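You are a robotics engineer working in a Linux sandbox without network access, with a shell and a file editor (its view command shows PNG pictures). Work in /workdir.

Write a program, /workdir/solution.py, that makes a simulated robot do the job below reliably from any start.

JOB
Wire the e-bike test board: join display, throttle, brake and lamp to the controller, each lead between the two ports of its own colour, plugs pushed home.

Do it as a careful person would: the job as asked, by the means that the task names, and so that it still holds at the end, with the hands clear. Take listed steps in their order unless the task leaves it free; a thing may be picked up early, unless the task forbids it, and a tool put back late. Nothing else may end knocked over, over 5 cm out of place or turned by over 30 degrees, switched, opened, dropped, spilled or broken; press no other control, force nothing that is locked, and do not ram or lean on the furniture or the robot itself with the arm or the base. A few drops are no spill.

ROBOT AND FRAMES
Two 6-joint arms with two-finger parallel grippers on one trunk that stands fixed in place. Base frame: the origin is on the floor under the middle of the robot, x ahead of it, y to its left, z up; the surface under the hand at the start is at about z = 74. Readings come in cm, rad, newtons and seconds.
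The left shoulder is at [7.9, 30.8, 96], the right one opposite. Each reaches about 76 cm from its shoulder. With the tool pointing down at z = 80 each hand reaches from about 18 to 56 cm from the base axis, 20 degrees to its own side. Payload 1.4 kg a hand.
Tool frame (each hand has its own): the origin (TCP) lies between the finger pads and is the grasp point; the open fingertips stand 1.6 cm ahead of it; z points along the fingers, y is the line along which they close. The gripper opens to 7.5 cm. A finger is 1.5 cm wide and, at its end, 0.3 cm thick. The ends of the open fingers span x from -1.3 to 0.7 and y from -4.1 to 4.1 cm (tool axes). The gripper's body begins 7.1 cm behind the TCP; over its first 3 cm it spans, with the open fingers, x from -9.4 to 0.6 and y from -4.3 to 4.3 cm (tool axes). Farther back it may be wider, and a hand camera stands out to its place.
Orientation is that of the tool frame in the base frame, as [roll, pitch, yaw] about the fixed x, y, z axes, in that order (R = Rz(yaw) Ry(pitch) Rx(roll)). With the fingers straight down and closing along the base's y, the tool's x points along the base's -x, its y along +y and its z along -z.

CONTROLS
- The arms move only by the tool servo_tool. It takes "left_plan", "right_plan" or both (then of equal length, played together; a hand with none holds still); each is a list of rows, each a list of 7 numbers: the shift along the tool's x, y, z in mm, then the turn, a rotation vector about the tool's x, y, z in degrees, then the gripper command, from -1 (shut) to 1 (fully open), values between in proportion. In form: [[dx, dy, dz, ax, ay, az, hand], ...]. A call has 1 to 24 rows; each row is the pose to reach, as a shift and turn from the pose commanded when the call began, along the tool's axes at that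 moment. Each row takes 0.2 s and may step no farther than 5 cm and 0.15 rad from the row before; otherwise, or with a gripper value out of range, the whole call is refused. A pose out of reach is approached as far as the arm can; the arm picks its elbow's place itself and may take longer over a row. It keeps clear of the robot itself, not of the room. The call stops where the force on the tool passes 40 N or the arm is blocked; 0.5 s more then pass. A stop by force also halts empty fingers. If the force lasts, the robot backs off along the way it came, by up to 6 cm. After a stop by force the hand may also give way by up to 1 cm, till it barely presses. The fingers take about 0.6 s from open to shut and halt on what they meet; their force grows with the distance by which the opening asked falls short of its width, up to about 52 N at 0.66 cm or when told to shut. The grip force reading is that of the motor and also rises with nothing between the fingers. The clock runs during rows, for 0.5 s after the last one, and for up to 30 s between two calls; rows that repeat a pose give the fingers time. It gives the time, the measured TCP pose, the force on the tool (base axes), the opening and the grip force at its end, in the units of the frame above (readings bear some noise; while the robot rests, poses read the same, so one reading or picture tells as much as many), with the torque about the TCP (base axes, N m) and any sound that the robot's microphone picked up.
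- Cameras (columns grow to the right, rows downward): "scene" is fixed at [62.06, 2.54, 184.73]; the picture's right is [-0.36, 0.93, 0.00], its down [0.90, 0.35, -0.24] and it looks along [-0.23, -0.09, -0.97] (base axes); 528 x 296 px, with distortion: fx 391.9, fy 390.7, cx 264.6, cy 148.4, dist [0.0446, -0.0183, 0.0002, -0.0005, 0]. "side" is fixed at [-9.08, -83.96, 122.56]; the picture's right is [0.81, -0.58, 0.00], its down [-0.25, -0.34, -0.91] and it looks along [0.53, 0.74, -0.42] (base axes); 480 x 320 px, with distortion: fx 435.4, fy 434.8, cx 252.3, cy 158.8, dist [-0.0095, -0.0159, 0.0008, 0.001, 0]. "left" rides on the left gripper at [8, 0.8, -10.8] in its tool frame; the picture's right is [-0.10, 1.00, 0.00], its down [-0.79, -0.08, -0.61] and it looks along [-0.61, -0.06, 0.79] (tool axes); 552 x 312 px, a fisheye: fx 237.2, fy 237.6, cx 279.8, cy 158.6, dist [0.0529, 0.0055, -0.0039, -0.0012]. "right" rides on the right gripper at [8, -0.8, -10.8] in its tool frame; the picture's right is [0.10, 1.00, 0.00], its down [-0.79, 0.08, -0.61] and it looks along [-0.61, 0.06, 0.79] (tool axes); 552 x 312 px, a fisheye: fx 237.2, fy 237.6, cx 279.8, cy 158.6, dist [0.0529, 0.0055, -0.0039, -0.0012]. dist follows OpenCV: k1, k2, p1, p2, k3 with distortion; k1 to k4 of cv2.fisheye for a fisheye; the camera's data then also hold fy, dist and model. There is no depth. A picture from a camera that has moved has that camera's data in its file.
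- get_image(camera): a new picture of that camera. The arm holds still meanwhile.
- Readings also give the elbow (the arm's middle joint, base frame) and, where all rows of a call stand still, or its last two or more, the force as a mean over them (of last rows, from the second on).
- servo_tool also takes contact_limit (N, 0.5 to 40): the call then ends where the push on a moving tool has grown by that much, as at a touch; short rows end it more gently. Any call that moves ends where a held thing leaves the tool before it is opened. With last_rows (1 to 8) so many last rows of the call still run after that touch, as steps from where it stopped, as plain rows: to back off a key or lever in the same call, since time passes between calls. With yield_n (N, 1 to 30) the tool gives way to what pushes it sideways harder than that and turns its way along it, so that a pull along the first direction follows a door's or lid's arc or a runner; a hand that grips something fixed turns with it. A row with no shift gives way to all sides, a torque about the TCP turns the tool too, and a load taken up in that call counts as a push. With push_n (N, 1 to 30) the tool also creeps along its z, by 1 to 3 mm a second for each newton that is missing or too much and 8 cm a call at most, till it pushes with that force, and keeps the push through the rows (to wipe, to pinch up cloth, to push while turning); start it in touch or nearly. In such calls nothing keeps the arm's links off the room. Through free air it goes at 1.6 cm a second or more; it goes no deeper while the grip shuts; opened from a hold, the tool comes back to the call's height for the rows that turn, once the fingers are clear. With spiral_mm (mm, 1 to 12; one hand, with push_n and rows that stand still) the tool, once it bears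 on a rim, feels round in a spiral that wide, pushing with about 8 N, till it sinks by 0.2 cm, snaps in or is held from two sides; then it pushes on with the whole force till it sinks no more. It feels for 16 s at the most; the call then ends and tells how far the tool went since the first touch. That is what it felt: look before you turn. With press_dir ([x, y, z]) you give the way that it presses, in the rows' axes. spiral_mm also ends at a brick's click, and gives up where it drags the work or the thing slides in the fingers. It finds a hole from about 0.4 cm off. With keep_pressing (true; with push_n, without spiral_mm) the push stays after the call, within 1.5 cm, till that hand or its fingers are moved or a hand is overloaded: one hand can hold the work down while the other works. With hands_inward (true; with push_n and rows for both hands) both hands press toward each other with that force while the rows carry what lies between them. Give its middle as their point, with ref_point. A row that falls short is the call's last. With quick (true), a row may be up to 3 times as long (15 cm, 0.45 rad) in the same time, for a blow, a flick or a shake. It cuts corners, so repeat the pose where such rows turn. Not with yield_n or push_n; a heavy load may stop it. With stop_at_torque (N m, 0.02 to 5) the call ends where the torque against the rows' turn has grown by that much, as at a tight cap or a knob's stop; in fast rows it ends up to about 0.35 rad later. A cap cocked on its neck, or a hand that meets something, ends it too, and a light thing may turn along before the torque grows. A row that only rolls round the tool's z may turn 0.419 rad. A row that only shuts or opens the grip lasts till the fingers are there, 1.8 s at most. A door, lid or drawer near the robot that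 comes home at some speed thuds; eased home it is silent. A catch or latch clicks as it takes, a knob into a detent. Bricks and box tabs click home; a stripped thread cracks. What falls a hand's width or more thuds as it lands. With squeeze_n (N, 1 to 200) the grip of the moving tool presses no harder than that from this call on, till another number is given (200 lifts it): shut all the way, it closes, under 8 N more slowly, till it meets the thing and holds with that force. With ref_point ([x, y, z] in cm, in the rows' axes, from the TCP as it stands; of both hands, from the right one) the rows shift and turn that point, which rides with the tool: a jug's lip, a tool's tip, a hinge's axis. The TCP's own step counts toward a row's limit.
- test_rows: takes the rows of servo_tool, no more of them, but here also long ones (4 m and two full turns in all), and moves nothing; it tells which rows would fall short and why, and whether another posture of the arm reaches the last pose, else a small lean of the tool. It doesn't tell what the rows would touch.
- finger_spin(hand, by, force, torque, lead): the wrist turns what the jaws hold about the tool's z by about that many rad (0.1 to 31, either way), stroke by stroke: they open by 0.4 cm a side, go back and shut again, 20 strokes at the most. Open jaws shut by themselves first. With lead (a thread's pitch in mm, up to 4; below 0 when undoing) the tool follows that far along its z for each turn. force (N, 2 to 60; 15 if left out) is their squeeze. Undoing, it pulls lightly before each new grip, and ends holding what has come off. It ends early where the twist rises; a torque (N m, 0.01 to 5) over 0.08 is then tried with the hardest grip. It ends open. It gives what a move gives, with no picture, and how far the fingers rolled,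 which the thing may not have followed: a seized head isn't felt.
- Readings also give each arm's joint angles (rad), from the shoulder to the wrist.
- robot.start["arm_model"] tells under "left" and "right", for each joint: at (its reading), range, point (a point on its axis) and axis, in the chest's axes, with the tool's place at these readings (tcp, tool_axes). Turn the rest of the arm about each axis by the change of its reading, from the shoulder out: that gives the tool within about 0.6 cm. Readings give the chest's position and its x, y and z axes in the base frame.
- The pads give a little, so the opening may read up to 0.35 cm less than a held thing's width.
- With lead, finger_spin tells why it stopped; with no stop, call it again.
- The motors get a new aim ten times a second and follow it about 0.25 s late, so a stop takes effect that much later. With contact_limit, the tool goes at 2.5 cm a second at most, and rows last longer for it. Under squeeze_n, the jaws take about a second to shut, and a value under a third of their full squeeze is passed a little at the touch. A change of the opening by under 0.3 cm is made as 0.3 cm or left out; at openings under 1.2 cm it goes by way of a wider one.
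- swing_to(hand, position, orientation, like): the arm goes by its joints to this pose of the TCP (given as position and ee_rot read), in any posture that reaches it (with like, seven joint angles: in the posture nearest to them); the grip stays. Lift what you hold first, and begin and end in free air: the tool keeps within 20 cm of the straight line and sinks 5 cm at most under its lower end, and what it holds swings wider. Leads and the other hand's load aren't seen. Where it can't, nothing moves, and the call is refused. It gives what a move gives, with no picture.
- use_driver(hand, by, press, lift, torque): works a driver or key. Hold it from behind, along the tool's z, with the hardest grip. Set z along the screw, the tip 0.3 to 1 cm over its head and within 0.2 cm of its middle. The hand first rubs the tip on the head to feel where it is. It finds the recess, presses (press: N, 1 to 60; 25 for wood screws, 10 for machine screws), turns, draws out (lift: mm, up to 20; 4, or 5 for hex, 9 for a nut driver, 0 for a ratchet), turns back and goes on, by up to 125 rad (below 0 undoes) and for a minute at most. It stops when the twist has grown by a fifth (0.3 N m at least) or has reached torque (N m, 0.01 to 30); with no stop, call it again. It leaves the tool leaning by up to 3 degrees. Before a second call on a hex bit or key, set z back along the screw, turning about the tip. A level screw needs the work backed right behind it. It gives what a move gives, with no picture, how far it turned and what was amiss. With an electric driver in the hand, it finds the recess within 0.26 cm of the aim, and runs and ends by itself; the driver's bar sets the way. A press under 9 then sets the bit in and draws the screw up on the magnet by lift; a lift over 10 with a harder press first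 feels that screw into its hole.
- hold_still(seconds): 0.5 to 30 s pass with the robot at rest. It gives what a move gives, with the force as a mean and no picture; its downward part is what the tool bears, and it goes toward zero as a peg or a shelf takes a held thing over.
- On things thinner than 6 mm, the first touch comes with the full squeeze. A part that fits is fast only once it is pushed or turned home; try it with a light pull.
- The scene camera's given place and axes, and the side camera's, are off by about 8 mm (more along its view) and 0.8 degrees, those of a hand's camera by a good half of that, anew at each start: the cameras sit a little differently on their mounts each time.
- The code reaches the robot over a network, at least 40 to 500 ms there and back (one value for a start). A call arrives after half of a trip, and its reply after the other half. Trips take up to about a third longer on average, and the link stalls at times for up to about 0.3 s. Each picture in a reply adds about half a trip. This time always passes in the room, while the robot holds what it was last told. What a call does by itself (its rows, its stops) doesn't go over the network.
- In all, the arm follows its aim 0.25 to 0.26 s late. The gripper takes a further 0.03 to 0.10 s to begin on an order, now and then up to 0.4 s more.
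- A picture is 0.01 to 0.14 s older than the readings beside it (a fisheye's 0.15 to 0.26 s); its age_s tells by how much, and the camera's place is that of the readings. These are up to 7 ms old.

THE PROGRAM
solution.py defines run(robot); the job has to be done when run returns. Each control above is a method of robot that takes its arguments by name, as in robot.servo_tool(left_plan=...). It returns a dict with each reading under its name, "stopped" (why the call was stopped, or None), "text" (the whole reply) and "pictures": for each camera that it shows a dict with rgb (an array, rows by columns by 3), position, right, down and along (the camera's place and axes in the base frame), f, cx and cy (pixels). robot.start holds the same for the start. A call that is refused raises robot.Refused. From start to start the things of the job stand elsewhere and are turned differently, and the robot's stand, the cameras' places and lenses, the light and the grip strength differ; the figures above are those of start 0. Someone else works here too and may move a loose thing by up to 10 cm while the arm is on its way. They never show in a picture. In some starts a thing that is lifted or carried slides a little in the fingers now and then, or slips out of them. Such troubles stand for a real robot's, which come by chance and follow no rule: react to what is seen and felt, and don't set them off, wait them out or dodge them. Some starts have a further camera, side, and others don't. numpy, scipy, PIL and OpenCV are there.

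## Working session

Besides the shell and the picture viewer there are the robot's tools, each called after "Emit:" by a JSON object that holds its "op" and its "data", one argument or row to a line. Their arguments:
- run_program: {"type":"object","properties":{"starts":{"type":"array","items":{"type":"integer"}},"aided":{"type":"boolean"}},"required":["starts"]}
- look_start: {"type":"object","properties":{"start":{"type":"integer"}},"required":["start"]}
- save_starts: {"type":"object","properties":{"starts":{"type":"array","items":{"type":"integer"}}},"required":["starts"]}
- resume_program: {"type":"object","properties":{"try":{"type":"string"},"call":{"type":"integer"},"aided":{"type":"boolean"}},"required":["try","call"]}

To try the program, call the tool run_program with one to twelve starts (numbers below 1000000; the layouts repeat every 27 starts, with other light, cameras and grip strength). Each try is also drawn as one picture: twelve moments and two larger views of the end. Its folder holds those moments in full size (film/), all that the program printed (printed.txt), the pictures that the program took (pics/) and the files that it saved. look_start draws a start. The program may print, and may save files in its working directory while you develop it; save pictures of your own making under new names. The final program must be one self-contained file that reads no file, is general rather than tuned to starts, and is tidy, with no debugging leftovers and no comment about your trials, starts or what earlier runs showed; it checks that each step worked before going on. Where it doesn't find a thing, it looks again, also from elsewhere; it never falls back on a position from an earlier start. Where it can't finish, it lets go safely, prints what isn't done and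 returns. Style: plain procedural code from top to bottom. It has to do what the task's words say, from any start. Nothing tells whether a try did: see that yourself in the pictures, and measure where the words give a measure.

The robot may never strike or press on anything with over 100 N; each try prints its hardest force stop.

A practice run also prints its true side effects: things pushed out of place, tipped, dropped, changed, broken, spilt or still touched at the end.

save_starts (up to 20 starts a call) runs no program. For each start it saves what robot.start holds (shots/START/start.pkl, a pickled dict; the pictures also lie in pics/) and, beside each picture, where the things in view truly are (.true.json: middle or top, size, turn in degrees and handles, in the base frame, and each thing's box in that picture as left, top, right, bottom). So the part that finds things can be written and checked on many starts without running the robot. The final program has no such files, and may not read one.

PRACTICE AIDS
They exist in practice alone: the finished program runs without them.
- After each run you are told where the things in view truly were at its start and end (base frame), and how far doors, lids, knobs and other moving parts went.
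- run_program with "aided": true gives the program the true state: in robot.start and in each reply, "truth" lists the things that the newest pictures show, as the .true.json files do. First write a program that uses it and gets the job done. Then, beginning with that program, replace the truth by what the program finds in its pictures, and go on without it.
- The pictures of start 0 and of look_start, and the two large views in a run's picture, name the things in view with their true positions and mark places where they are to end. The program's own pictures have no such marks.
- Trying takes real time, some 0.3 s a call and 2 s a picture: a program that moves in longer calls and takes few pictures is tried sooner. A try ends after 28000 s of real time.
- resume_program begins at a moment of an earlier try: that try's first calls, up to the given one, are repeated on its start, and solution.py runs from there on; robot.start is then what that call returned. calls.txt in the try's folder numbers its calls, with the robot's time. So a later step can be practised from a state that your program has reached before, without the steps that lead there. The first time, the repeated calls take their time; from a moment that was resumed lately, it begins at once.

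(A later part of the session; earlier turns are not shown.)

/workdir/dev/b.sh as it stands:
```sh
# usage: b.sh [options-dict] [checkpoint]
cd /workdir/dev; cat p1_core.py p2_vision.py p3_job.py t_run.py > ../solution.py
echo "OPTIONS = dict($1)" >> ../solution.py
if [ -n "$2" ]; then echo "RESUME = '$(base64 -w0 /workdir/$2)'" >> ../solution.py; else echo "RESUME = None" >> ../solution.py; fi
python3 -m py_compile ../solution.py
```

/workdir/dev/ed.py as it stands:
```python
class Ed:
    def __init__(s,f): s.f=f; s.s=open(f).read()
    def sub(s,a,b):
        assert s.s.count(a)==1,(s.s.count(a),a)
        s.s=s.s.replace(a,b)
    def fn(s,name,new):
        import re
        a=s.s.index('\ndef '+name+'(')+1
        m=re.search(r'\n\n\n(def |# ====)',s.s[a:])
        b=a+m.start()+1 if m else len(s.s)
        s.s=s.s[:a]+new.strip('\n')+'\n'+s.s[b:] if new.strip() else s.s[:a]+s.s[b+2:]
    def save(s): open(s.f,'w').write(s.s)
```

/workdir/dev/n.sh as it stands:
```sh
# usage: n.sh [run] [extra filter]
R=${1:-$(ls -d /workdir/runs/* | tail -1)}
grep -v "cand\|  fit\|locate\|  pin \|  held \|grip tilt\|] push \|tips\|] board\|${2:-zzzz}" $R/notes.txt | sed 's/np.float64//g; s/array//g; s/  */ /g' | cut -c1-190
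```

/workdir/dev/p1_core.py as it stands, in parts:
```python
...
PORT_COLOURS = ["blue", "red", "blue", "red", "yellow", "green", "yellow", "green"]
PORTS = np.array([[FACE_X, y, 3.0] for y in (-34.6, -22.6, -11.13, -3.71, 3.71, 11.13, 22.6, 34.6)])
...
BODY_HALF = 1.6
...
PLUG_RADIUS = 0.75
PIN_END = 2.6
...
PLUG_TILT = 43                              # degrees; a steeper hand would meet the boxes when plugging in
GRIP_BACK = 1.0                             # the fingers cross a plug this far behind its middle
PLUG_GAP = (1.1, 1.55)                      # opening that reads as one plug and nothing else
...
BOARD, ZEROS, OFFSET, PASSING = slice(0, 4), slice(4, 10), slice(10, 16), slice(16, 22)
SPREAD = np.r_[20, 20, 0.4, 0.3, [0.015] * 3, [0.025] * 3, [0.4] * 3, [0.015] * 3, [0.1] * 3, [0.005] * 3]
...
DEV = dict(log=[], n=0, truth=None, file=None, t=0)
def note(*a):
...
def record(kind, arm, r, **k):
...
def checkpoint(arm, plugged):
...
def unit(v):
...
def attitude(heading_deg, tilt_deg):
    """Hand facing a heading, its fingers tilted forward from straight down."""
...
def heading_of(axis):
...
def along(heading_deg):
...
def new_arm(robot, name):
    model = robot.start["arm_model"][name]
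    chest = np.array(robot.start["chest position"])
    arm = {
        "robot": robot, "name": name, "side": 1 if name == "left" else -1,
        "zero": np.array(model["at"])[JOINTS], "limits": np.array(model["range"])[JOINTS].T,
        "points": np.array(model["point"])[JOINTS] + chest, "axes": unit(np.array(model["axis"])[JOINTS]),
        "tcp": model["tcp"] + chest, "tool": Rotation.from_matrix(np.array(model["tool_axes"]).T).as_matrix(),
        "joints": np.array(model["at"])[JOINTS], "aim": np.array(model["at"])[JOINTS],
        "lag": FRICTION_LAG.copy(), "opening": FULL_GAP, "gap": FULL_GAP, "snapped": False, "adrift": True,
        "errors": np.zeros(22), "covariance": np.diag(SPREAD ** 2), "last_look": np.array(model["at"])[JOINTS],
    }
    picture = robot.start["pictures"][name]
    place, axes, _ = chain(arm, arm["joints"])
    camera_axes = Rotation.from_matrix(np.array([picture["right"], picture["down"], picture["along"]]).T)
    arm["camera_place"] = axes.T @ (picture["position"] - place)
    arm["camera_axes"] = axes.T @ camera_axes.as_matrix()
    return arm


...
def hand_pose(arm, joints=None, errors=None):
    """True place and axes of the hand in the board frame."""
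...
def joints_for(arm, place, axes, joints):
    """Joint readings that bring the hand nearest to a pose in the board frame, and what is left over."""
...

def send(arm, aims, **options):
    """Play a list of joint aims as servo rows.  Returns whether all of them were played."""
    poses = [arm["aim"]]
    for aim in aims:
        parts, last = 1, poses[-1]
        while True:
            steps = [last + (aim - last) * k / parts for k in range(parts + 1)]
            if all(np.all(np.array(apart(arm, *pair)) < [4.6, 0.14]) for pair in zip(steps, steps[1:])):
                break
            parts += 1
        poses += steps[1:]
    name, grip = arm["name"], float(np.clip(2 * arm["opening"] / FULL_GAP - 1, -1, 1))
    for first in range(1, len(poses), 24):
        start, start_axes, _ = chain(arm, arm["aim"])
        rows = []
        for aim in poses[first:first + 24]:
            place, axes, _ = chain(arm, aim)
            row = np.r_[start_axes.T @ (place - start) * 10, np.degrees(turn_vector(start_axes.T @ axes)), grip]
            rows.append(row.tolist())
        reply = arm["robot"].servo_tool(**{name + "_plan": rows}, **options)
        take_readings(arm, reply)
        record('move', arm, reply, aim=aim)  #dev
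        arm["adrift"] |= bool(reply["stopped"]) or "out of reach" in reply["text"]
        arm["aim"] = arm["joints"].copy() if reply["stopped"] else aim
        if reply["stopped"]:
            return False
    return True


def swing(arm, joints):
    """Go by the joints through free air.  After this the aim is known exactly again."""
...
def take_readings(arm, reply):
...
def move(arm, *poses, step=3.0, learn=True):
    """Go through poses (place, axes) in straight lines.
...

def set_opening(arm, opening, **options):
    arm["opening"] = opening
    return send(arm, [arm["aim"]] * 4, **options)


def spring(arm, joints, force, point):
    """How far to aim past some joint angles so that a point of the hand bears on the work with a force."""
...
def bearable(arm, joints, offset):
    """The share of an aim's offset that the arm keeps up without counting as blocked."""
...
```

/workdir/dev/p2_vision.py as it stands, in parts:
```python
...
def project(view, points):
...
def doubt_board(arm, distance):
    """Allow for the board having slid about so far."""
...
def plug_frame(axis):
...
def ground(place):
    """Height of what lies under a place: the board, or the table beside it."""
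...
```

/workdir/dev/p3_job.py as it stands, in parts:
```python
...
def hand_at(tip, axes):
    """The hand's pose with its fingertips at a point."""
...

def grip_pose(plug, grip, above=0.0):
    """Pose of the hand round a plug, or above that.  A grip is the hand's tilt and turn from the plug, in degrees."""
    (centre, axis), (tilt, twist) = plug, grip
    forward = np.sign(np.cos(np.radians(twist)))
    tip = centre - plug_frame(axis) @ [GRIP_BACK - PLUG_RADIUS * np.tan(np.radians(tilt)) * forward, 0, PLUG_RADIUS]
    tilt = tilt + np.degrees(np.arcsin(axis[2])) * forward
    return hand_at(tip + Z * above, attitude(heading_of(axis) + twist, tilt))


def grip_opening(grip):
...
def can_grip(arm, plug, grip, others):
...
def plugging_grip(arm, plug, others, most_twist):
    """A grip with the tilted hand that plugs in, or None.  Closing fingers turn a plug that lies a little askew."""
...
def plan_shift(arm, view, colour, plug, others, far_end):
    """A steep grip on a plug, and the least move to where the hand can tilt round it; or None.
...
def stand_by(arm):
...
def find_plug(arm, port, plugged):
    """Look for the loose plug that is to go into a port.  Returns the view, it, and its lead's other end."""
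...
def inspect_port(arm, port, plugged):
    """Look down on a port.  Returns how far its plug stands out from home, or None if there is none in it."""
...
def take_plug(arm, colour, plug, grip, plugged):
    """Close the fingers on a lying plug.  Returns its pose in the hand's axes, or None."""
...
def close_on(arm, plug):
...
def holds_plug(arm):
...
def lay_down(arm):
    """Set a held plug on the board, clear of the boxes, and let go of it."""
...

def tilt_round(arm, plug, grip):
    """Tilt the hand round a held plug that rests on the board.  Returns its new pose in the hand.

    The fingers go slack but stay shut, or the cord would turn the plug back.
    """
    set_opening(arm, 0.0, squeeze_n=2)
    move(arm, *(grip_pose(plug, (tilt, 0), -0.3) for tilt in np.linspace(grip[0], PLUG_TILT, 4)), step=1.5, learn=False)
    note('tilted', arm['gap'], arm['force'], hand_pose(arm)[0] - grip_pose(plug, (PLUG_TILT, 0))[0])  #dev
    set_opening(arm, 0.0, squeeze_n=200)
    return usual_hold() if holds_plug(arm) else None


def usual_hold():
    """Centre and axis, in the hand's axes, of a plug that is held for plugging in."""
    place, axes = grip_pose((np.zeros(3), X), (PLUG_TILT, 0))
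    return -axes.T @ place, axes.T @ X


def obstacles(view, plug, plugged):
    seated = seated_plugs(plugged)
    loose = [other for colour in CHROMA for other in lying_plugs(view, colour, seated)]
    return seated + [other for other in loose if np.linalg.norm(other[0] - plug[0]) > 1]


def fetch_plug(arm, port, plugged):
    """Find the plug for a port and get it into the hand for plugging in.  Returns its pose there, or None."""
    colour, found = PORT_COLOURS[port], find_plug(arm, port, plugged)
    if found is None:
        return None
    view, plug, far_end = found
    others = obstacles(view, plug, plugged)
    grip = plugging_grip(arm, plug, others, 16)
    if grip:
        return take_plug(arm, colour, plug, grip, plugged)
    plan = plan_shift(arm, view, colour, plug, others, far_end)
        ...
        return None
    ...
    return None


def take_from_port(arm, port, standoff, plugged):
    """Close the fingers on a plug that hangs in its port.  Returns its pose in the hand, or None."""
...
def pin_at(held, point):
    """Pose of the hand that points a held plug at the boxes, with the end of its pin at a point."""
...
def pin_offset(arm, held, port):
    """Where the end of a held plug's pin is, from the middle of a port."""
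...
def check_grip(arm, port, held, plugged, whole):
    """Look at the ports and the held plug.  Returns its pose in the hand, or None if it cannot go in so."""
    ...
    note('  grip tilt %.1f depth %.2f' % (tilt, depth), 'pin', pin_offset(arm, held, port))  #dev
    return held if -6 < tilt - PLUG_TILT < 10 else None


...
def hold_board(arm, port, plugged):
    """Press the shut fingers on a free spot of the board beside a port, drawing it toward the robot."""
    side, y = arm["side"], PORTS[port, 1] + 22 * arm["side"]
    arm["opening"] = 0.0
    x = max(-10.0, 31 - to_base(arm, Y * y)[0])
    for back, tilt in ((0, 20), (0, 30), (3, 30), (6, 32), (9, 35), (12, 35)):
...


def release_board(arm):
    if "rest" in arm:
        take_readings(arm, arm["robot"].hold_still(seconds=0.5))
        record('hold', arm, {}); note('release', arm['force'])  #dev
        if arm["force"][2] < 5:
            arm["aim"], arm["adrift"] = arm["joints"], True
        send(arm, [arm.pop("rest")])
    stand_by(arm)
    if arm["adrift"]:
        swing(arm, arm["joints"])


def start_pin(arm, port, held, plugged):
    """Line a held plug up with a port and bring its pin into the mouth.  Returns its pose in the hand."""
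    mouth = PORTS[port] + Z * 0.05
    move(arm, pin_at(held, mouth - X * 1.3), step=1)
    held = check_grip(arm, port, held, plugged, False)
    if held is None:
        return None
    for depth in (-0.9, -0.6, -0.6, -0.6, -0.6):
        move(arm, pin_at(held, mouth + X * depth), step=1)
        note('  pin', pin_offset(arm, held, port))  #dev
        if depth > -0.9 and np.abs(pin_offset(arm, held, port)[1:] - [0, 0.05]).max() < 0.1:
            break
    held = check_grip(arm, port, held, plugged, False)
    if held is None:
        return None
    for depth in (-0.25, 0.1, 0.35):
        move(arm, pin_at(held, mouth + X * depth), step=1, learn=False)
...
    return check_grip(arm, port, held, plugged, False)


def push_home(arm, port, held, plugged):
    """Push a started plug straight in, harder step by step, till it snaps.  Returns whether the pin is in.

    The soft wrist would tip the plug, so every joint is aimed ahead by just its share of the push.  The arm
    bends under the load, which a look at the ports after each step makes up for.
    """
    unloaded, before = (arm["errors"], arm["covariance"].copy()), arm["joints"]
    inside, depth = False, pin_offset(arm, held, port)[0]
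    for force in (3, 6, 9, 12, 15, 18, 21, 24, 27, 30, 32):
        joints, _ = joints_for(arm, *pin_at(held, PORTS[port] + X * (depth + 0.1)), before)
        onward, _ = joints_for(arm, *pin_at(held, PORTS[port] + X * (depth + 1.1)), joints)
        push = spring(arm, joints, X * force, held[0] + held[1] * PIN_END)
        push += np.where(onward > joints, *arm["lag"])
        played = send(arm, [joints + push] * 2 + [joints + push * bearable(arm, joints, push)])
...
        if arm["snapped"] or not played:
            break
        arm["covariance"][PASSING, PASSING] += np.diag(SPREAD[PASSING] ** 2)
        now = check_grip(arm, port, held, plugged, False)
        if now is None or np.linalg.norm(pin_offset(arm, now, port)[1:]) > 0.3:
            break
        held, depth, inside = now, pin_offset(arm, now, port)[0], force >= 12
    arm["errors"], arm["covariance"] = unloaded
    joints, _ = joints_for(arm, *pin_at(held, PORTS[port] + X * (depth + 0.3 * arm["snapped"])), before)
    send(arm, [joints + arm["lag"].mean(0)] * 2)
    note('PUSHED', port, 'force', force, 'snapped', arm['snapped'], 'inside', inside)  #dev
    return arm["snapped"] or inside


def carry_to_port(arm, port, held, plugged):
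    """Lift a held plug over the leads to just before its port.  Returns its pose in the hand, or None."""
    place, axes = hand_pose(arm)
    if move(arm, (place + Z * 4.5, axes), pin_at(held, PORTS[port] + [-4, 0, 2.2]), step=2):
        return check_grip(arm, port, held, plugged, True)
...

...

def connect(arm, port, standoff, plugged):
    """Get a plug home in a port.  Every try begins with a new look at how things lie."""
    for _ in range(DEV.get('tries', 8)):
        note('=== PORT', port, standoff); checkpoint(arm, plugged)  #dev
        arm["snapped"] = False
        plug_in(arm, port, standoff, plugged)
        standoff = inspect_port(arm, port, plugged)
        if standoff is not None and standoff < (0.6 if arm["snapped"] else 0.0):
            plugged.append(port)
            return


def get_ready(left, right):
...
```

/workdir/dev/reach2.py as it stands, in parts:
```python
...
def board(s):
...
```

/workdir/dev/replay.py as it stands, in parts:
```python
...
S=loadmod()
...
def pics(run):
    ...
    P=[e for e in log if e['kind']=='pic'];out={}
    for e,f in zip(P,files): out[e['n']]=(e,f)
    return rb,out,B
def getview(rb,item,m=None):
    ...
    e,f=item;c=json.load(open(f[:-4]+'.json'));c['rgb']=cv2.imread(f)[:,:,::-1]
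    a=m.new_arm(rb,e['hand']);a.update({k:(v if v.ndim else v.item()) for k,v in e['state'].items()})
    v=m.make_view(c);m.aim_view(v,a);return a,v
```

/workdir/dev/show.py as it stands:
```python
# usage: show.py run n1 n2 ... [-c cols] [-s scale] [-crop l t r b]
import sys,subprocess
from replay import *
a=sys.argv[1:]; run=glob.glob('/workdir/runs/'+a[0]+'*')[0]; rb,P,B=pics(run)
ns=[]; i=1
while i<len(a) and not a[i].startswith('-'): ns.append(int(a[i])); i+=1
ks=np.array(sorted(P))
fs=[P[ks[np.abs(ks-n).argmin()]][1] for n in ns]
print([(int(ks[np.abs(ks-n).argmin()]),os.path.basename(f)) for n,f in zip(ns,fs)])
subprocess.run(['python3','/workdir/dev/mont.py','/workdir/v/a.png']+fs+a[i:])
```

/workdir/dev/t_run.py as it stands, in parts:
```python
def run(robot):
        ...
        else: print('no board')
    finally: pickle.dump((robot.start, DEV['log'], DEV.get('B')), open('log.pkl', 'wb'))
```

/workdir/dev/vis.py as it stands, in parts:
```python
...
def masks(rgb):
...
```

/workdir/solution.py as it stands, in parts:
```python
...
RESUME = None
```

```bash
cd /workdir/dev && python3 - <<'E'
from ed import Ed
e=Ed('p1_core.py')
e.sub('''GRIP_BACK = 1.0                             # the fingers cross a plug this far behind its middle''','''GRIP_BACK = 0.3                             # fingertips this far behind the middle of a plug''')
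e.sub('def send(arm, aims, **options):','def send(arm, aims):')
e.sub('''rows}, **options)''','''rows})''')
e.sub('''def set_opening(arm, opening, **options):
    arm["opening"] = opening
    return send(arm, [arm["aim"]] * 4, **options)''','''def set_opening(arm, opening):
    arm["opening"] = opening
    return send(arm, [arm["aim"]] * 4)''')
e.save()
e=Ed('p3_job.py')
e.fn('grip_pose','''
def grip_pose(plug, grip, above=0.0):
    """Pose of the hand round a plug, or above that.  A grip is the hand's tilt and turn from the plug, in degrees."""
    (centre, axis), (tilt, twist) = plug, grip
    tilt = tilt + np.degrees(np.arcsin(axis[2])) * np.cos(np.radians(twist))
    tip = centre - plug_frame(axis) @ [GRIP_BACK, 0, PLUG_RADIUS]
    return hand_at(tip + Z * above, attitude(heading_of(axis) + twist, tilt))
''')
e.fn('tilt_round','''
def tilt_round(arm, plug, grip):
    """Tilt the hand round a held plug that rests on the board.  Returns its new pose in the hand, or None.

    The fingers open only a crack, or the cord would turn the plug back.
    """
    set_opening(arm, 1.8)
    tilts = np.linspace(grip[0], PLUG_TILT, 4)[1:]
    poses = [grip_pose(plug, (tilt, 0), 0.15) for tilt in tilts] + [grip_pose(plug, (PLUG_TILT, 0), -0.1)]
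    return close_on(arm, plug) if move(arm, *poses, step=1.5, learn=False) else None


def drag_clear(arm, plug, others):
    """Pull a plug that the fingers cannot get at into the open, by its cord."""
    axis = along(heading_of(plug[1]))
    cords = [((plug[0] - axis * back) * [1, 1, 0] + Z * (ground(plug[0]) + PLUG_RADIUS), axis) for back in (2.6, 3.6)]
    grips = [(tilt, twist) for twist in (0, 180, 25, -25, 155, -155, 50, -50, 130, -130) for tilt in (12, 25, 43, -12)]
    pull = np.array([-1.0, np.clip(plug[0][1], -38, 38), plug[0][2]]) - plug[0]
    pull = unit(pull + axis * 0.5) * np.clip(np.linalg.norm(pull), 3, 6) * [1, 1, 0]
    for cord in cords:
        goal = (cord[0] + pull) * [1, 1, 0] + Z * (ground(cord[0] + pull) + PLUG_RADIUS), axis
        for grip in grips:
            if can_grip(arm, cord, grip, others) and can_grip(arm, goal, grip, []):
                note('drag', cord[0], grip, pull)  #dev
                arm["opening"] = grip_opening(grip)
                if move(arm, *(grip_pose(cord, grip, above) for above in (11, 4, 0)), step=2, learn=False):
                    set_opening(arm, 0.0)
                    note('  cord gap', arm['gap'])  #dev
                    poses = grip_pose(cord, grip, 1.5), grip_pose(goal, grip, 1.5), grip_pose(goal, grip, 0.4)
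                    move(arm, *poses, step=1.5, learn=False)
                set_opening(arm, 2.6)
                return
''')
e.fn('fetch_plug','''
def fetch_plug(arm, port, plugged, stuck):
    """Find the plug for a port and get it into the hand for plugging in.  Returns its pose there, or None.

    Where earlier tries got nowhere, the plug is only moved to another place.
    """
    colour, found = PORT_COLOURS[port], find_plug(arm, port, plugged)
    if found is None:
        note('NOT FOUND')  #dev
        return None
    view, plug, far_end = found
    others = obstacles(view, plug, plugged)
    grip = plugging_grip(arm, plug, others, 16)
    if grip and not stuck:
        return take_plug(arm, colour, plug, grip, plugged)
    plan = None if stuck else plan_shift(arm, view, colour, plug, others, far_end)
    if plan is None:
        drag_clear(arm, plug, others)
        return None
    grip, goal = plan
    if take_plug(arm, colour, plug, grip, plugged) is None:
        return None
    (place, axes), lift = hand_pose(arm), np.clip(np.linalg.norm(goal[0] - plug[0]), 1.5, 5)
    poses = (place + Z * lift, axes), grip_pose(goal, grip, lift), grip_pose(goal, grip)
    if move(arm, *poses, step=1.5, learn=False) and holds_plug(arm) and grip[1] == 0:
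        return tilt_round(arm, goal, grip)
    return None
''')
e.sub('''    return held if -6 < tilt - PLUG_TILT < 10 else None''','''    return held if -9 < tilt - PLUG_TILT < 14 else None


def pointing_into(arm, held, port):
    """Pose in the hand of a plug with its pin in a port: it runs from its back, which is seen, to the hole."""
    place, axes = hand_pose(arm)
    back = held[0] - held[1] * BODY_HALF
    axis = axes.T @ unit(X * (BODY_HALF + PIN_END) + (PORTS[port] - place - axes @ back) * [0, 1, 1])
    return back + axis * BODY_HALF, axis


def back_offset(arm, held, port):
    """How far the back of a held plug is off a port's axis."""
    place, axes = hand_pose(arm)
    return np.linalg.norm((place + axes @ (held[0] - held[1] * BODY_HALF) - PORTS[port])[1:])''')
e.fn('start_pin','''
def start_pin(arm, port, held, plugged):
    """Line a held plug up with a port and bring its pin into the mouth.  Returns its pose in the hand."""
    move(arm, pin_at(held, PORTS[port] + [-2.5, 0, 0.5]), pin_at(held, PORTS[port] - X * 1.3), step=1)
    held = check_grip(arm, port, held, plugged, False)
    if held is None:
        return None
    for depth in (-0.9, -0.6, -0.6, -0.6, -0.6):
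        move(arm, pin_at(held, PORTS[port] + X * depth), step=1)
        note('  pin', pin_offset(arm, held, port))  #dev
        if depth > -0.9 and np.abs(pin_offset(arm, held, port)[1:]).max() < 0.1:
            break
    held = check_grip(arm, port, held, plugged, False)
    if held is None:
        return None
    for depth in (-0.25, 0.1, 0.35):
        move(arm, pin_at(held, PORTS[port] + X * depth), step=1, learn=False)
        note('  pin', pin_offset(arm, held, port), arm['force'])  #dev
    return check_grip(arm, port, held, plugged, False)
''')
e.fn('push_home','''
def push_home(arm, port, held, plugged):
    """Push a started plug straight in, harder step by step, till it snaps.  Returns whether the pin is in.

    The soft wrist would tip the plug, so every joint is aimed ahead by just its share of the push.  The arm
    bends under the load, which a look at the ports after each step makes up for.
    """
    unloaded, inside = (arm["errors"], arm["covariance"].copy()), False
    depth = pin_offset(arm, held, port)[0]
    for force in (3, 6, 9, 12, 15, 18, 21, 24, 27, 32):
        joints, _ = joints_for(arm, *pin_at(held, PORTS[port] + X * (depth + 0.1)), arm["joints"])
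        onward, _ = joints_for(arm, *pin_at(held, PORTS[port] + X * (depth + 0.6)), joints)
        push = spring(arm, joints, X * force, held[0] + held[1] * PIN_END)
        push += np.where(onward > arm["joints"], *arm["lag"])
        played = send(arm, [joints + push] * 2 + [joints + push * bearable(arm, joints, push)])
        note('push', force, 'share %.2f' % bearable(arm, joints, push), pin_offset(arm, held, port), arm['force'])  #dev
        if arm["snapped"] or not played:
            break
        arm["covariance"][PASSING, PASSING] += np.diag(SPREAD[PASSING] ** 2)
        now = check_grip(arm, port, held, plugged, False)
        if now is None or back_offset(arm, now, port) > 0.45:
            break
        held = pointing_into(arm, now, port)
        depth, inside = pin_offset(arm, held, port)[0], force >= 12
    arm["errors"], arm["covariance"] = unloaded
    joints, _ = joints_for(arm, *pin_at(held, PORTS[port] + X * (depth + 0.3 * arm["snapped"])), arm["joints"])
    send(arm, [joints + arm["lag"].mean(0)] * 2)
    note('PUSHED', port, 'force', force, 'snapped', arm['snapped'], 'inside', inside)  #dev
    return arm["snapped"] or inside
''')
e.sub('''    if move(arm, (place + Z * 4.5, axes), pin_at(held, PORTS[port] + [-4, 0, 2.2]), step=2):''','''    if move(arm, (place + Z * 6, axes), pin_at(held, PORTS[port] + [-4, 0, 4.8]), step=2):''')
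e.fn('plug_in','''
def plug_in(arm, port, standoff, plugged, stuck):
    """One try at a port, with the plug that hangs in it or one from the board.  Returns whether it was left there."""
    if standoff is None:
        held = fetch_plug(arm, port, plugged, stuck)
        held = held and carry_to_port(arm, port, held, plugged)
    else:
        held = take_from_port(arm, port, standoff, plugged)
    held = held and hold_board(arm["other"], port, plugged) and check_grip(arm, port, held, plugged, standoff is None)
    held = held and start_pin(arm, port, held, plugged)
    inside = held and push_home(arm, port, held, plugged)
    if inside:
        set_opening(arm, 2.8)
    release_board(arm["other"])
    if not inside:
        lay_down(arm)
    return inside
''')
e.fn('release_board','''
def release_board(arm):
    """Take the holding hand away.  A stop of the other hand may already have ended its push."""
    if arm["rest"] is None:
        return
    take_readings(arm, arm["robot"].hold_still(seconds=0.5))
    record('hold', arm, {}); note('  release', arm['force'])  #dev
    if arm["force"][2] > 6:
        send(arm, [arm["rest"]])
    elif not np.allclose(arm["aim"], arm["rest"], atol=0.05):
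        arm["aim"], arm["adrift"] = arm["joints"], True
    arm["rest"] = None
    stand_by(arm)
    if arm["adrift"]:
        swing(arm, arm["joints"])
    for each in (arm, arm["other"]):
        doubt_board(each, 0.2)
''')
e.sub('''    arm["opening"] = 0.0
    x = max''','''    arm["opening"], arm["rest"] = 0.0, arm["aim"]
    x = max''')
e.fn('connect','''
def connect(arm, port, standoff, plugged):
    """Get a plug home in a port.  Every try begins with a new look at how things lie."""
    for attempt in range(DEV.get('tries', 10)):
        note('=== PORT', port, standoff); checkpoint(arm, plugged)  #dev
        arm["snapped"] = False
        if plug_in(arm, port, standoff, plugged, attempt % 4 == 3) or standoff is not None:
            standoff = inspect_port(arm, port, plugged)
        if standoff is not None and standoff < (0.5 if arm["snapped"] else -0.05):
            plugged.append(port)
            return
''')
e.save()
e=Ed('p1_core.py')
e.sub('''"snapped": False, "adrift": True,''','''"snapped": False, "adrift": True, "rest": None,''')
e.save()
E
sh b.sh "tries=5" runs/022_start12/ckpt_61.pkl
```

```text
(no output)
```

Emit:
{"op": "resume_program", "data": {
  "try": "runs/022_start12",
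  "call": 61,
  "aided": true
}}

```text
start 12: the program crashed; ended at 102 s after 0 calls; force stops 0; side effects: none; picture: runs/023_start12/film.png
truly, at the start (base frame, cm): green lead middle [40.0, 30.2, 75.5]; green plug middle [43.4, 40.6, 75.9], turned -1.0 degrees; green plug middle [36.9, 40.6, 75.9], turned -1.0 degrees; yellow lead middle [39.7, 7.7, 75.5]; yellow plug middle [43.1, 18.1, 75.9], turned -1.0 degrees; yellow plug middle [36.6, 18.2, 75.9], turned -1.0 degrees; red lead middle [39.5, -8.3, 75.5]; red plug middle [42.7, -18.7, 75.9], turned 179.0 degrees; red plug middle [36.2, -18.6, 75.9], turned 179.0 degrees; blue lead middle [39.3, -30.7, 75.5]; blue plug middle [42.4, -41.2, 75.9], turned 179.0 degrees; blue plug middle [35.9, -41.1, 75.9], turned 179.0 degrees; e-bike test board middle [38.9, -0.2, 81.9], turned -91.0 degrees; carton leaflet middle [68.9, 23.0, 87.3], turned -90.0 degrees; derailleur leaflet middle [68.9, -23.0, 87.3], turned -90.0 degrees
truly, at the end (base frame, cm): green lead middle [40.0, 30.2, 75.5]; green plug middle [43.4, 40.6, 75.9], turned -1.0 degrees; green plug middle [36.9, 40.6, 75.9], turned -1.0 degrees; yellow lead middle [36.5, 4.1, 77.0]; yellow plug middle [45.7, 3.3, 78.3], turned -90.0 degrees; yellow plug middle [34.4, 17.6, 75.9], turned -174.0 degrees; red lead middle [39.5, -8.3, 75.5]; red plug middle [42.6, -18.7, 75.9], turned 179.0 degrees; red plug middle [36.1, -18.6, 75.9], turned 179.0 degrees; blue lead middle [39.3, -30.7, 75.5]; blue plug middle [42.4, -41.2, 75.9], turned 179.0 degrees; blue plug middle [35.9, -41.1, 75.9], turned 179.0 degrees; e-bike test board middle [38.9, -0.3, 81.9], turned -91.0 degrees; carton leaflet middle [68.9, 23.0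, 87.3], turned -90.0 degrees; derailleur leaflet middle [68.9, -23.0, 87.3], turned -90.0 degrees
Traceback (most recent call last):
  File "solution.py", line 1290, in run
    left, right = new_arm(robot, 'left'), new_arm(robot, 'right')
                                          ~~~~~~~^^^^^^^^^^^^^^^^
  File "solution.py", line 140, in new_arm
    picture = robot.start["pictures"][name]
              ~~~~~~~~~~~~~~~~~~~~~~~^^^^^^
KeyError: 'right'
```

```bash
cd /workdir/dev && python3 - <<'E'
from ed import Ed
e=Ed('t_run.py')
e.sub('''    left, right = new_arm(robot, 'left'), new_arm(robot, 'right')
''','''    left, right = [dict(robot=robot, rest=None) if RESUME else new_arm(robot, name) for name in ('left', 'right')]
''')
e.sub('''pickle.dump((robot.start, DEV['log'], DEV.get('B'))''','''pickle.dump(({a['name']: {k: v for k, v in a.items() if k not in ('robot', 'other')} for a in (left, right)}, DEV['log'], DEV.get('B'))''')
e.save()
e=Ed('replay.py')
e.sub('''a=m.new_arm(rb,e['hand']);''','''a=dict(rb.start[e['hand']]) if 'left' in rb.start else m.new_arm(rb,e['hand']);''')
e.save()
E
sh b.sh "tries=5" runs/022_start12/ckpt_61.pkl
```

```text
(no output)
```

Emit:
{"op": "resume_program", "data": {
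  "try": "runs/022_start12",
  "call": 61,
  "aided": true
}}

```text
start 12: the program ran to its end; ended at 552 s after 251 calls; force stops 0; side effects: none; picture: runs/024_start12/film.png
truly, at the start (base frame, cm): green lead middle [40.0, 30.2, 75.5]; green plug middle [43.4, 40.6, 75.9], turned -1.0 degrees; green plug middle [36.9, 40.6, 75.9], turned -1.0 degrees; yellow lead middle [39.7, 7.7, 75.5]; yellow plug middle [43.1, 18.1, 75.9], turned -1.0 degrees; yellow plug middle [36.6, 18.2, 75.9], turned -1.0 degrees; red lead middle [39.5, -8.3, 75.5]; red plug middle [42.7, -18.7, 75.9], turned 179.0 degrees; red plug middle [36.2, -18.6, 75.9], turned 179.0 degrees; blue lead middle [39.3, -30.7, 75.5]; blue plug middle [42.4, -41.2, 75.9], turned 179.0 degrees; blue plug middle [35.9, -41.1, 75.9], turned 179.0 degrees; e-bike test board middle [38.9, -0.2, 81.9], turned -91.0 degrees; carton leaflet middle [68.9, 23.0, 87.3], turned -90.0 degrees; derailleur leaflet middle [68.9, -23.0, 87.3], turned -90.0 degrees
truly, at the end (base frame, cm): green lead middle [38.1, 22.4, 77.1]; green plug middle [45.8, 10.8, 78.2], turned -91.0 degrees; green plug middle [46.0, 34.2, 78.2], turned 88.0 degrees; yellow lead middle [36.9, 11.8, 77.4]; yellow plug middle [45.6, 3.4, 78.2], turned -93.0 degrees; yellow plug middle [45.9, 22.1, 78.2], turned 91.0 degrees; red lead middle [33.7, -8.3, 76.5]; red plug middle [45.6, -4.1, 78.2], turned -90.0 degrees; red plug middle [36.7, -22.1, 75.9], turned -162.0 degrees; blue lead middle [39.3, -30.9, 75.5]; blue plug middle [42.4, -41.3, 75.9], turned 178.0 degrees; blue plug middle [35.9, -41.3, 75.9], turned -180.0 degrees; e-bike test board middle [38.8, -0.3, 81.9], turned -91.0 degrees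; derailleur leaflet middle [68.9, -23.0, 87.3], turned -90.0 degrees; carton leaflet middle [68.9, 23.0, 87.3], turned -90.0 degrees
FAILED 1
```

```bash
cd /workdir && sh dev/n.sh "" "release\|taken"; grep "held" runs/024_start12/notes.txt | awk '$0 ~ / 7\.[0-9]+ ?\] \[/ || $0 ~ / 8\.[0-9]+ ?\] \[/' | sed 's/np.float64//g; s/array//g; s/  */ /g' | cut -c1-175
```

```text
[61 0] === PORT 5 None
[65 111] take (43, (0.0)) [ 4.12 41.03 0.75] [(([ 4.09, 41.05, 0.75]), ([0., 1., 0.]))] TRUE [ 4.02 40.9 0.7 ]-1.0/90 [-2.48 40.83 0.7 ]-1.0/90
[69 118] closed 1.36 [-0.65 -0. 1.24] tip z 0.04 [-1.9 0.4 0.8]
[75 133] holder [ -7.47 -10.87 0. ] 20 share 1.00 [-1.47 -0.49 -0.38] [ 7.7 0.6 19.4]
[104 166] TEXT ['heard: snap']
[105 168] PUSHED 5 force 27 snapped True inside True
[113 184] in port 5 [30. -0.07 30. -0.07 0. 1. ] TRUE [ 6.87 11.04 3. ]-90.0/90 [-3.07 39.92 0.7 ]-170.0/90
[113 184] === PORT 7 None
[117 193] take (43, (0.0)) [-3.07 39.99 0.75] [(([-2.97, 40.04, 0.75]), ([-0.18, 0.98, 0. ]))] TRUE [ 6.87 11.04 3. ]-90.0/90 [-3.07 39.92 0.7 ]-170.0/90
[121 200] closed 1.29 [-0.56 -0. 1.29] tip z 0.14 [ 0. -0.7 1. ]
[128 217] holder [-7.58 12.6 0. ] 20 share 1.00 [-1.3 -0.49 -0.39] [ 7.7 -2.3 21.2]
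[150 243] TEXT ['heard: snap']
[151 245] PUSHED 7 force 15 snapped True inside True
[159 262] in port 7 [26. 0.03 26. 0.03 0. 1. ] TRUE [ 6.77 11.13 3. ]-91.0/90 [ 6.69 34.54 3. ]86.0/89
[159 262] === PORT 6 None
[161 265] plan (0, 0) [-5.5 17.69 0.75] 60 cost -2.5 [(0, 0), (-12, 0), (12, 180), (0, 180), (-12, 180), (25, 180)]
[163 272] take (0, 0) [-4.9 17.69 0.75] [(([-4.95, 17.65, 0.96]), ([-0.17, 0.97, -0.15]))] TRUE [6.76 3.73 3. ]-91.0/89 [-5.01 17.6 0.7 ]-171.0/90
[165 274] take (0, 0) [-4.95 17.65 0.96] [(([-4.96, 17.68, 1.04]), ([-0.16, 0.96, -0.21]))] TRUE [6.76 3.73 3. ]-91.0/89 [-5.01 17.6 0.7 ]-171.0/90
[169 281] closed 1.29 [-0.24 -0. 0.78] tip z 0.29 [0.2 0.1 1.3]
[173 292] closed 1.29 [-0.88 0. 1.51] tip z 0.09 [-0.7 0.5 0.2]
[179 306] holder [-7.5 0.6 0. ] 20 share 1.00 [-1.29 -0.45 -0.38] [ 5.3 -1.1 21. ]
[204 333] TEXT ['heard: snap']
[205 335] PUSHED 6 force 24 snapped True inside True
[213 351] in port 6 [31. 0. 31. 0.01 0. 1. ] TRUE [6.66 3.73 3. ]-92.0/90 [ 6.74 22.43 3. ]89.0/90
[214 354] === PORT 3 None
[218 363] take (43, (12.0)) [ 4.14 -18.47 0.75] [(([ 4.06, -18.55, 0.75]), ([ 0.02, -1. , 0. ]))] TRUE [ 3.92 -18.4 0.7 ]179.0/90 [ -2.58 -18.38 0.7 ]179.0/90
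[222 371] closed 1.36 [-0.67 -0. 1.29] tip z 0.07 [-0.5 0.7 0.9]
[228 385] holder [-7.44 18.29 0. ] 20 share 1.00 [-1.58 0.39 -0.41] [ 6.8 -1.7 20.1]
[253 413] TEXT ['heard: snap']
[254 415] PUSHED 3 force 24 snapped True inside True
[262 430] in port 3 [31. -0.05 31. -0.05 0. 1. ] TRUE [ 6.74 -3.77 3. ]-90.0/89 [ -4.49 -17.9 0.7 ]-9.0/90
[262 430] === PORT 1 None
[264 433] plan (0, 0) [ -4.5 -17.99 0.75] -60 cost -2.7 [(0, 0), (-12, 0), (12, 180), (0, 180), (-12, 180), (25, 180)]
[266 440] take (0, 0) [ -4.34 -17.99 0.75] [(([ -4.43, -17.95, 0.94]), ([-0.13, -0.98, -0.13]))] TRUE [ 6.74 -3.77 3. ]-90.0/89 [ -4.49 -17.9 0.7 ]-9.0/90
[270 447] closed 1.29 [-0.2 0. 0.71] tip z 0.09 [-2.3 -0.2 0.7]
[274 457] closed 1.26 [-0.83 -0. 1.49] tip z 0.11 [-1.2 -2.2 0.9]
[278 467] === PORT 1 None
[281 472] drag [ 5.45 -19.36 0.75] (-12, -155) [-5.98 -0.43 0. ]
[284 491] cord gap 0.21
[287 497] === PORT 1 None
[293 511] take (43, (-0.0)) [ 1.05 -21.37 0.75] [(([ 1.06, -21.42, 0.75]), ([ 0.52, -0.86, 0. ]))] TRUE [ 6.74 -3.77 3. ]-90.0/89 [ 0.95 -21.34 0.7 ]-150.0/90
[296 516] === PORT 1 None
[299 522] drag [ -0.29 -19.15 0.75] (12, 0) [-2.92 -0.7 0. ]
[301 530] cord gap 1.26
[304 536] === PORT 1 None
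[309 548] take (43, (-0.0)) [ -1.81 -21.95 0.75] [(([ -1.86, -22.03, 0.75]), ([ 0.33, -0.94, 0. ]))] TRUE [ 6.74 -3.77 3. ]-90.0/89 [ -1.94 -21.87 0.7 ]-162.0/90
[71 124] held [-0.66 -0.08 1.24] 43.0 42 plug [ 1.79 10.87 7.63] [ 1. -0.01 -0.01] TRUE [ 1.77 10.78 7.6 ]-91.0/90 [-3.77 39.91 0.7 ]-174.0/90
[76 133] held [-0.65 -0.05 1.24] 43.0 29 plug [ 1.8 10.91 7.63] [ 1. -0.01 -0. ] TRUE [ 1.77 10.88 7.6 ]-91.0/90 [-3.77 39.91 0.7 ]-174.0/90
[124 207] held [-0.61 -0.07 1.24] 43.3 28 plug [ 1.72 34.57 7.44] [ 1. 0. -0.] TRUE [ 6.87 11.14 3. ]-91.0/90 [ 1.69 34.48 7.4 ]89.0/90
[129 217] held [-0.61 -0.07 1.24] 43.3 29 plug [ 1.82 34.58 7.51] [ 1. 0. -0.] TRUE [ 6.87 11.14 3. ]-91.0/90 [ 1.79 34.48 7.5 ]90.0/90
[175 296] held [-0.94 -0.06 1.44] 42.3 27 plug [ 1.66 22.55 7.74] [1. 0.01 0. ] TRUE [6.76 3.73 3. ]-91.0/89 [ 1.63 22.47 7.7 ]89.0/88
[180 306] held [-0.93 -0.05 1.45] 42.3 27 plug [ 1.7 22.56 7.76] [1. 0. 0.] TRUE [6.76 3.73 3. ]-92.0/89 [ 1.63 22.47 7.7 ]89.0/88
[224 376] held [-0.65 0.1 1.31] 42.5 21 plug [ 1.91 -3.78 7.39] [1. 0. 0.] TRUE [ 1.55 -3.83 7.4 ]-91.0/90 [ -4.39 -18.1 0.7 ]-5.0/90
[229 385] held [-0.65 0.09 1.3 ] 42.0 23 plug [ 1.89 -3.8 7.41] [1. 0. 0.01] TRUE [ 1.55 -3.83 7.4 ]-91.0/90 [ -4.39 -18.1 0.7 ]-5.0/90
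```

```bash
cd /workdir && cat > dev/f.sh <<'E'
# usage: f.sh run a b [exclude]
awk -v a=$2 -v b=$3 '{n=substr($1,2)+0} n>=a&&n<=b' /workdir/runs/$1*/notes.txt | grep -v "${4:-cand\|locate\|grip tilt}" | sed 's/np.float64//g; s/array//g; s/  */ /g' | cut -c1-175
E
sh dev/f.sh 024 274 278; sh dev/f.sh 024 293 296; sh dev/f.sh 024 309 312; cd dev; python3 show.py 024 224 268 276 281 293 295 -c 2 -s 1.7
```

```text
[274 457] closed 1.26 [-0.83 -0. 1.49] tip z 0.11 [-1.2 -2.2 0.9]
[276 462] held NONE 15
[278 467] === PORT 1 None
[293 511] fit [ 0.92 -21.23 0.92] -58.8 pitch -2.8 60 4.2
[293 511] fit [ 0.92 -21.23 0.92] -58.8 pitch -2.8 60 4.2
[293 511] take (43, (-0.0)) [ 1.05 -21.37 0.75] [(([ 1.06, -21.42, 0.75]), ([ 0.52, -0.86, 0. ]))] TRUE [ 6.74 -3.77 3. ]-90.0/89 [ 0.95 -21.34 0.7 ]-150.0/90
[295 514] fit [ 1.05 -21.39 0.72] -58.6 pitch -0.9 55 3.3
[296 516] === PORT 1 None
[309 548] fit [ -1.97 -21.75 0.97] -70.6 pitch -3.0 67 4.6
[309 548] fit [ -1.97 -21.75 0.97] -70.6 pitch -3.0 67 4.6
[309 548] take (43, (-0.0)) [ -1.81 -21.95 0.75] [(([ -1.86, -22.03, 0.75]), ([ 0.33, -0.94, 0. ]))] TRUE [ 6.74 -3.77 3. ]-90.0/89 [ -1.94 -21.87 0.7 ]-162.0/90
[311 550] fit [ -1.92 -21.89 0.82] -70.0 pitch -1.7 53 3.2
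[(224, '260_right.png'), (268, '309_right.png'), (276, '311_right.png'), (281, '320_right.png'), (293, '336_right.png'), (295, '338_right.png')]
```

View /workdir/v/a.png

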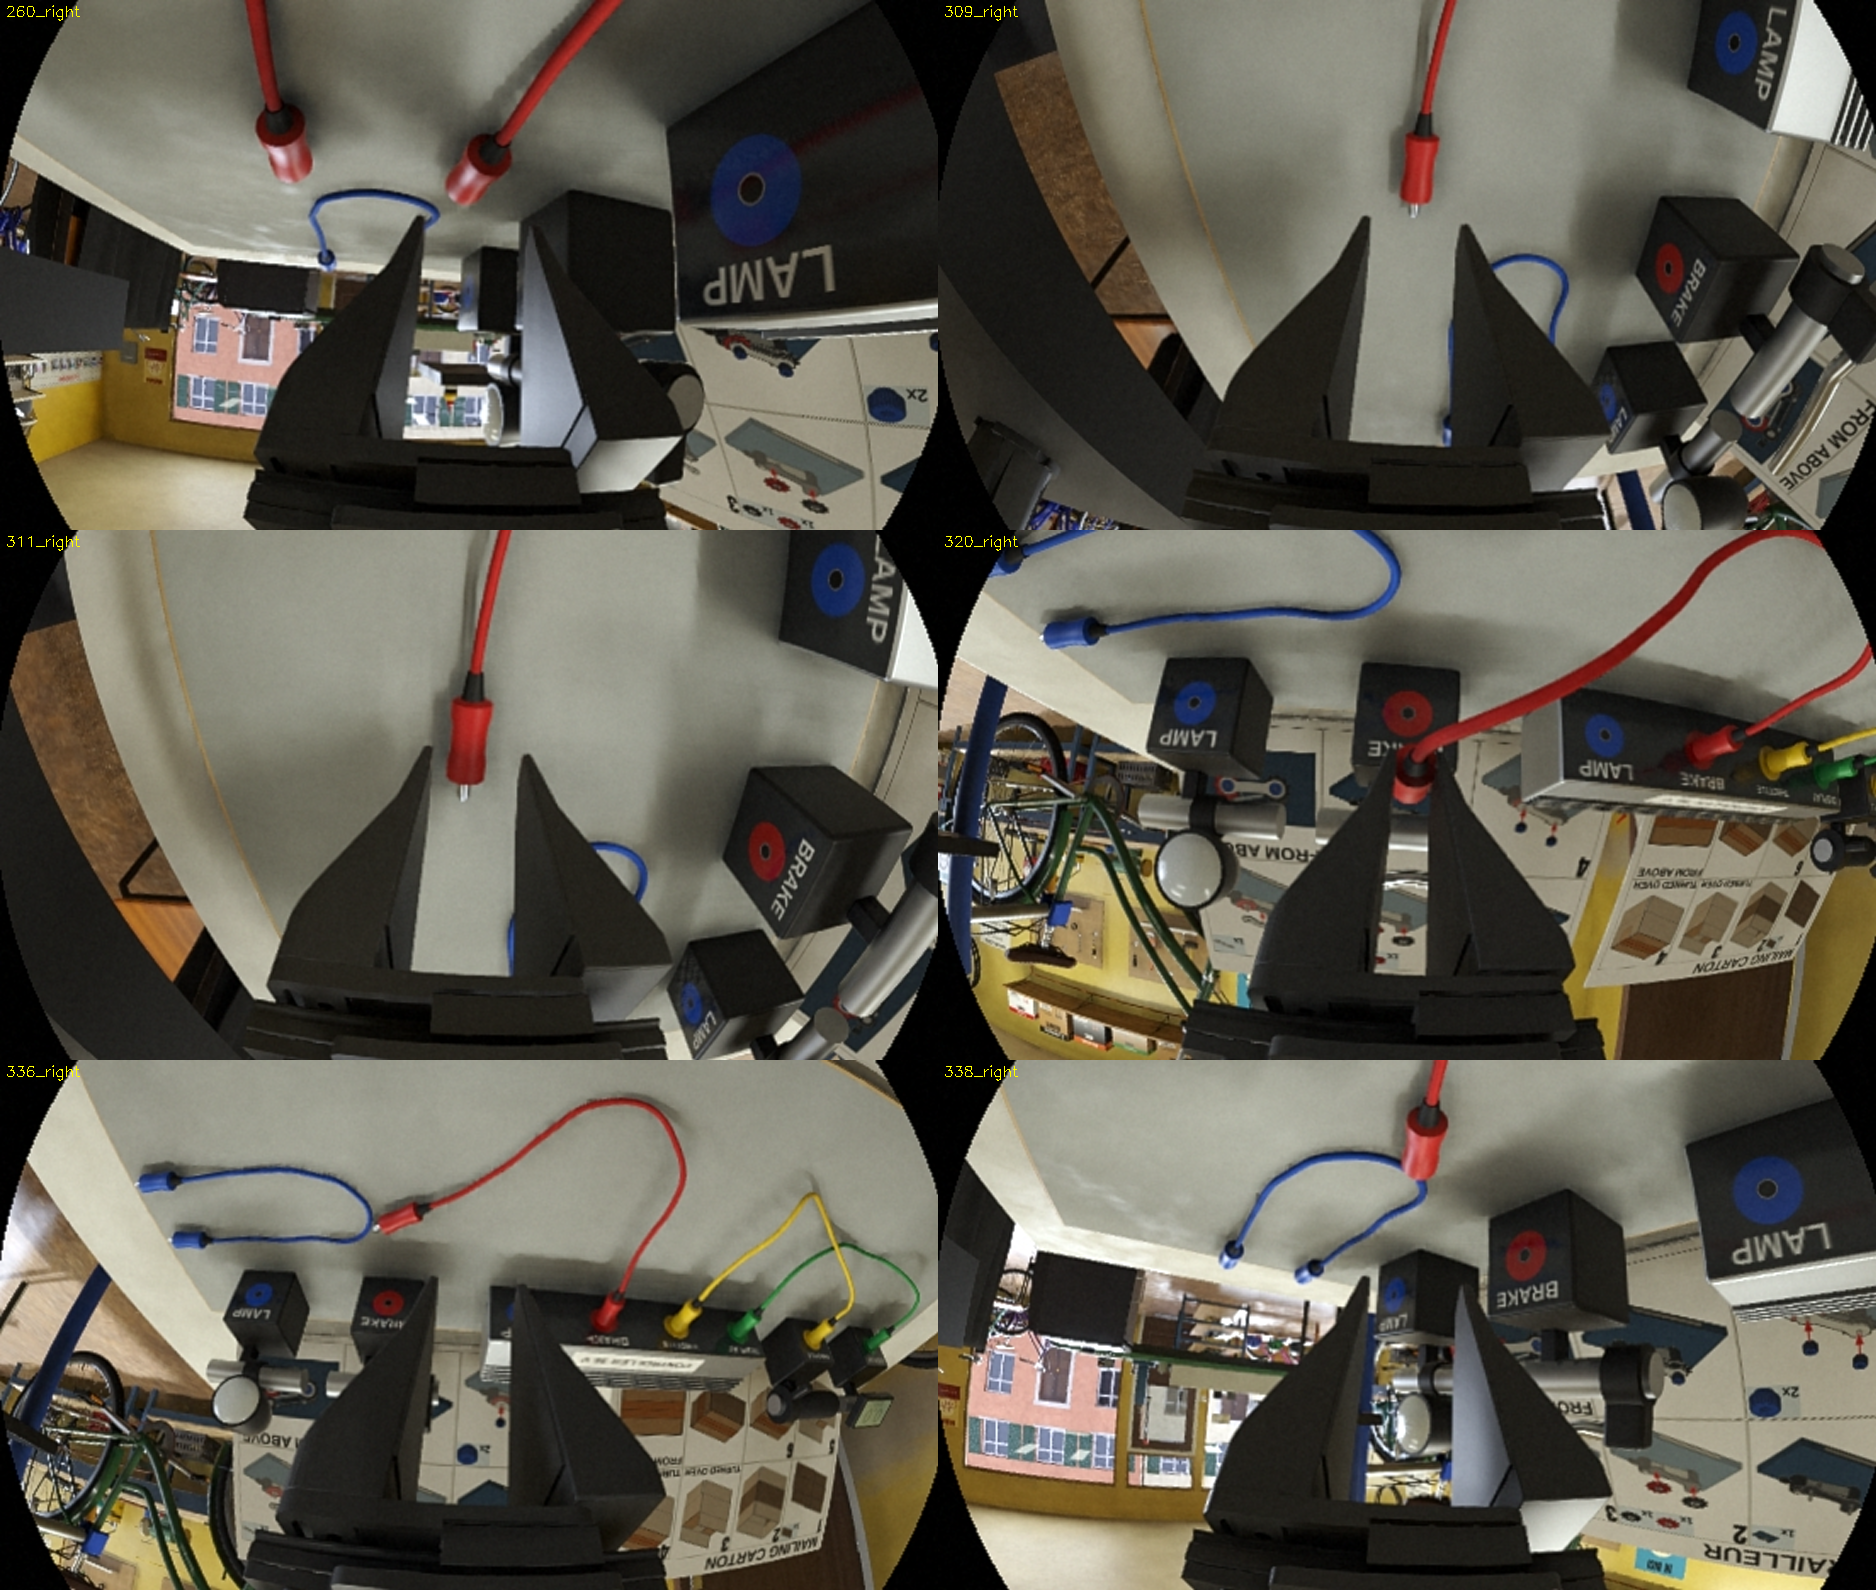

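```bash
cd /workdir/dev && python3 - <<'E'
from ed import Ed
e=Ed('replay.py')
e.sub('for e,f in zip(P,files):','for e,f in zip(P,files[-len(P):]):')
e.save()
E
cat > masks.py <<'E'
# usage: masks.py run:n:colour ...   crops round the fingertips with mask outline
from replay import *
out=[];cache={}
for it in sys.argv[1:]:
    r,n,c=it.split(':')[:3]
    if r not in cache: cache[r]=pics(glob.glob('/workdir/runs/'+r+'*')[0])
    rb,P,B=cache[r];a,v=getview(rb,P[int(n)])
    dy=int(it.split(':')[3]) if it.count(':')>2 else 0
    p=S.project(v,v['hand'][0]+v['hand'][1]@S.FINGERTIP).astype(int)+[0,dy]
    sl=np.s_[p[1]-35:p[1]+40,p[0]-30:p[0]+30]
    im=cv2.resize(np.clip(v['rgb']*1.3,0,255).astype(np.uint8)[sl][:,:,::-1],None,fx=5,fy=5,interpolation=cv2.INTER_NEAREST)
    m=cv2.resize(np.uint8(v['masks'][c][sl]),None,fx=5,fy=5,interpolation=cv2.INTER_NEAREST)
    cv2.drawContours(im,cv2.findContours(m,cv2.RETR_LIST,cv2.CHAIN_APPROX_NONE)[0],-1,(255,255,0),1)
    cv2.putText(im,it,(2,14),0,.5,(255,255,255));out.append(im)
while len(out)%6: out.append(out[0]*0)
cv2.imwrite('/workdir/v/a.png',np.vstack([np.hstack(out[i:i+6]) for i in range(0,len(out),6)]))
E
python3 masks.py 024:224:red 024:276:red 024:295:red:-10 024:311:red:-10 024:124:green 024:175:yellow 024:231:red 024:244:red 024:76:green 024:99:green 024:199:yellow 024:220:red:-10
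```

```text
(no output)
```

```bash
cd /workdir && grep "held" runs/024_start12/notes.txt | awk '{printf "%s:", substr($1,2)} {for(i=1;i<=NF;i++) if($i=="plug") printf "%s ", $(i-1)}'
```

```text
71:42 76:29 78:35 83:40 87:39 89:39 91:39 93:38 95:38 97:39 99:39 101:39 103:39 124:28 129:29 131:41 137:40 141:41 143:41 145:40 147:35 149:36 175:27 180:27 182:28 185:31 189:24 191:27 193:29 195:28 197:27 199:26 201:26 203:28 224:21 229:23 231:37 234:36 238:35 240:37 242:34 244:35 246:35 248:34 250:34 252:36 276:
```

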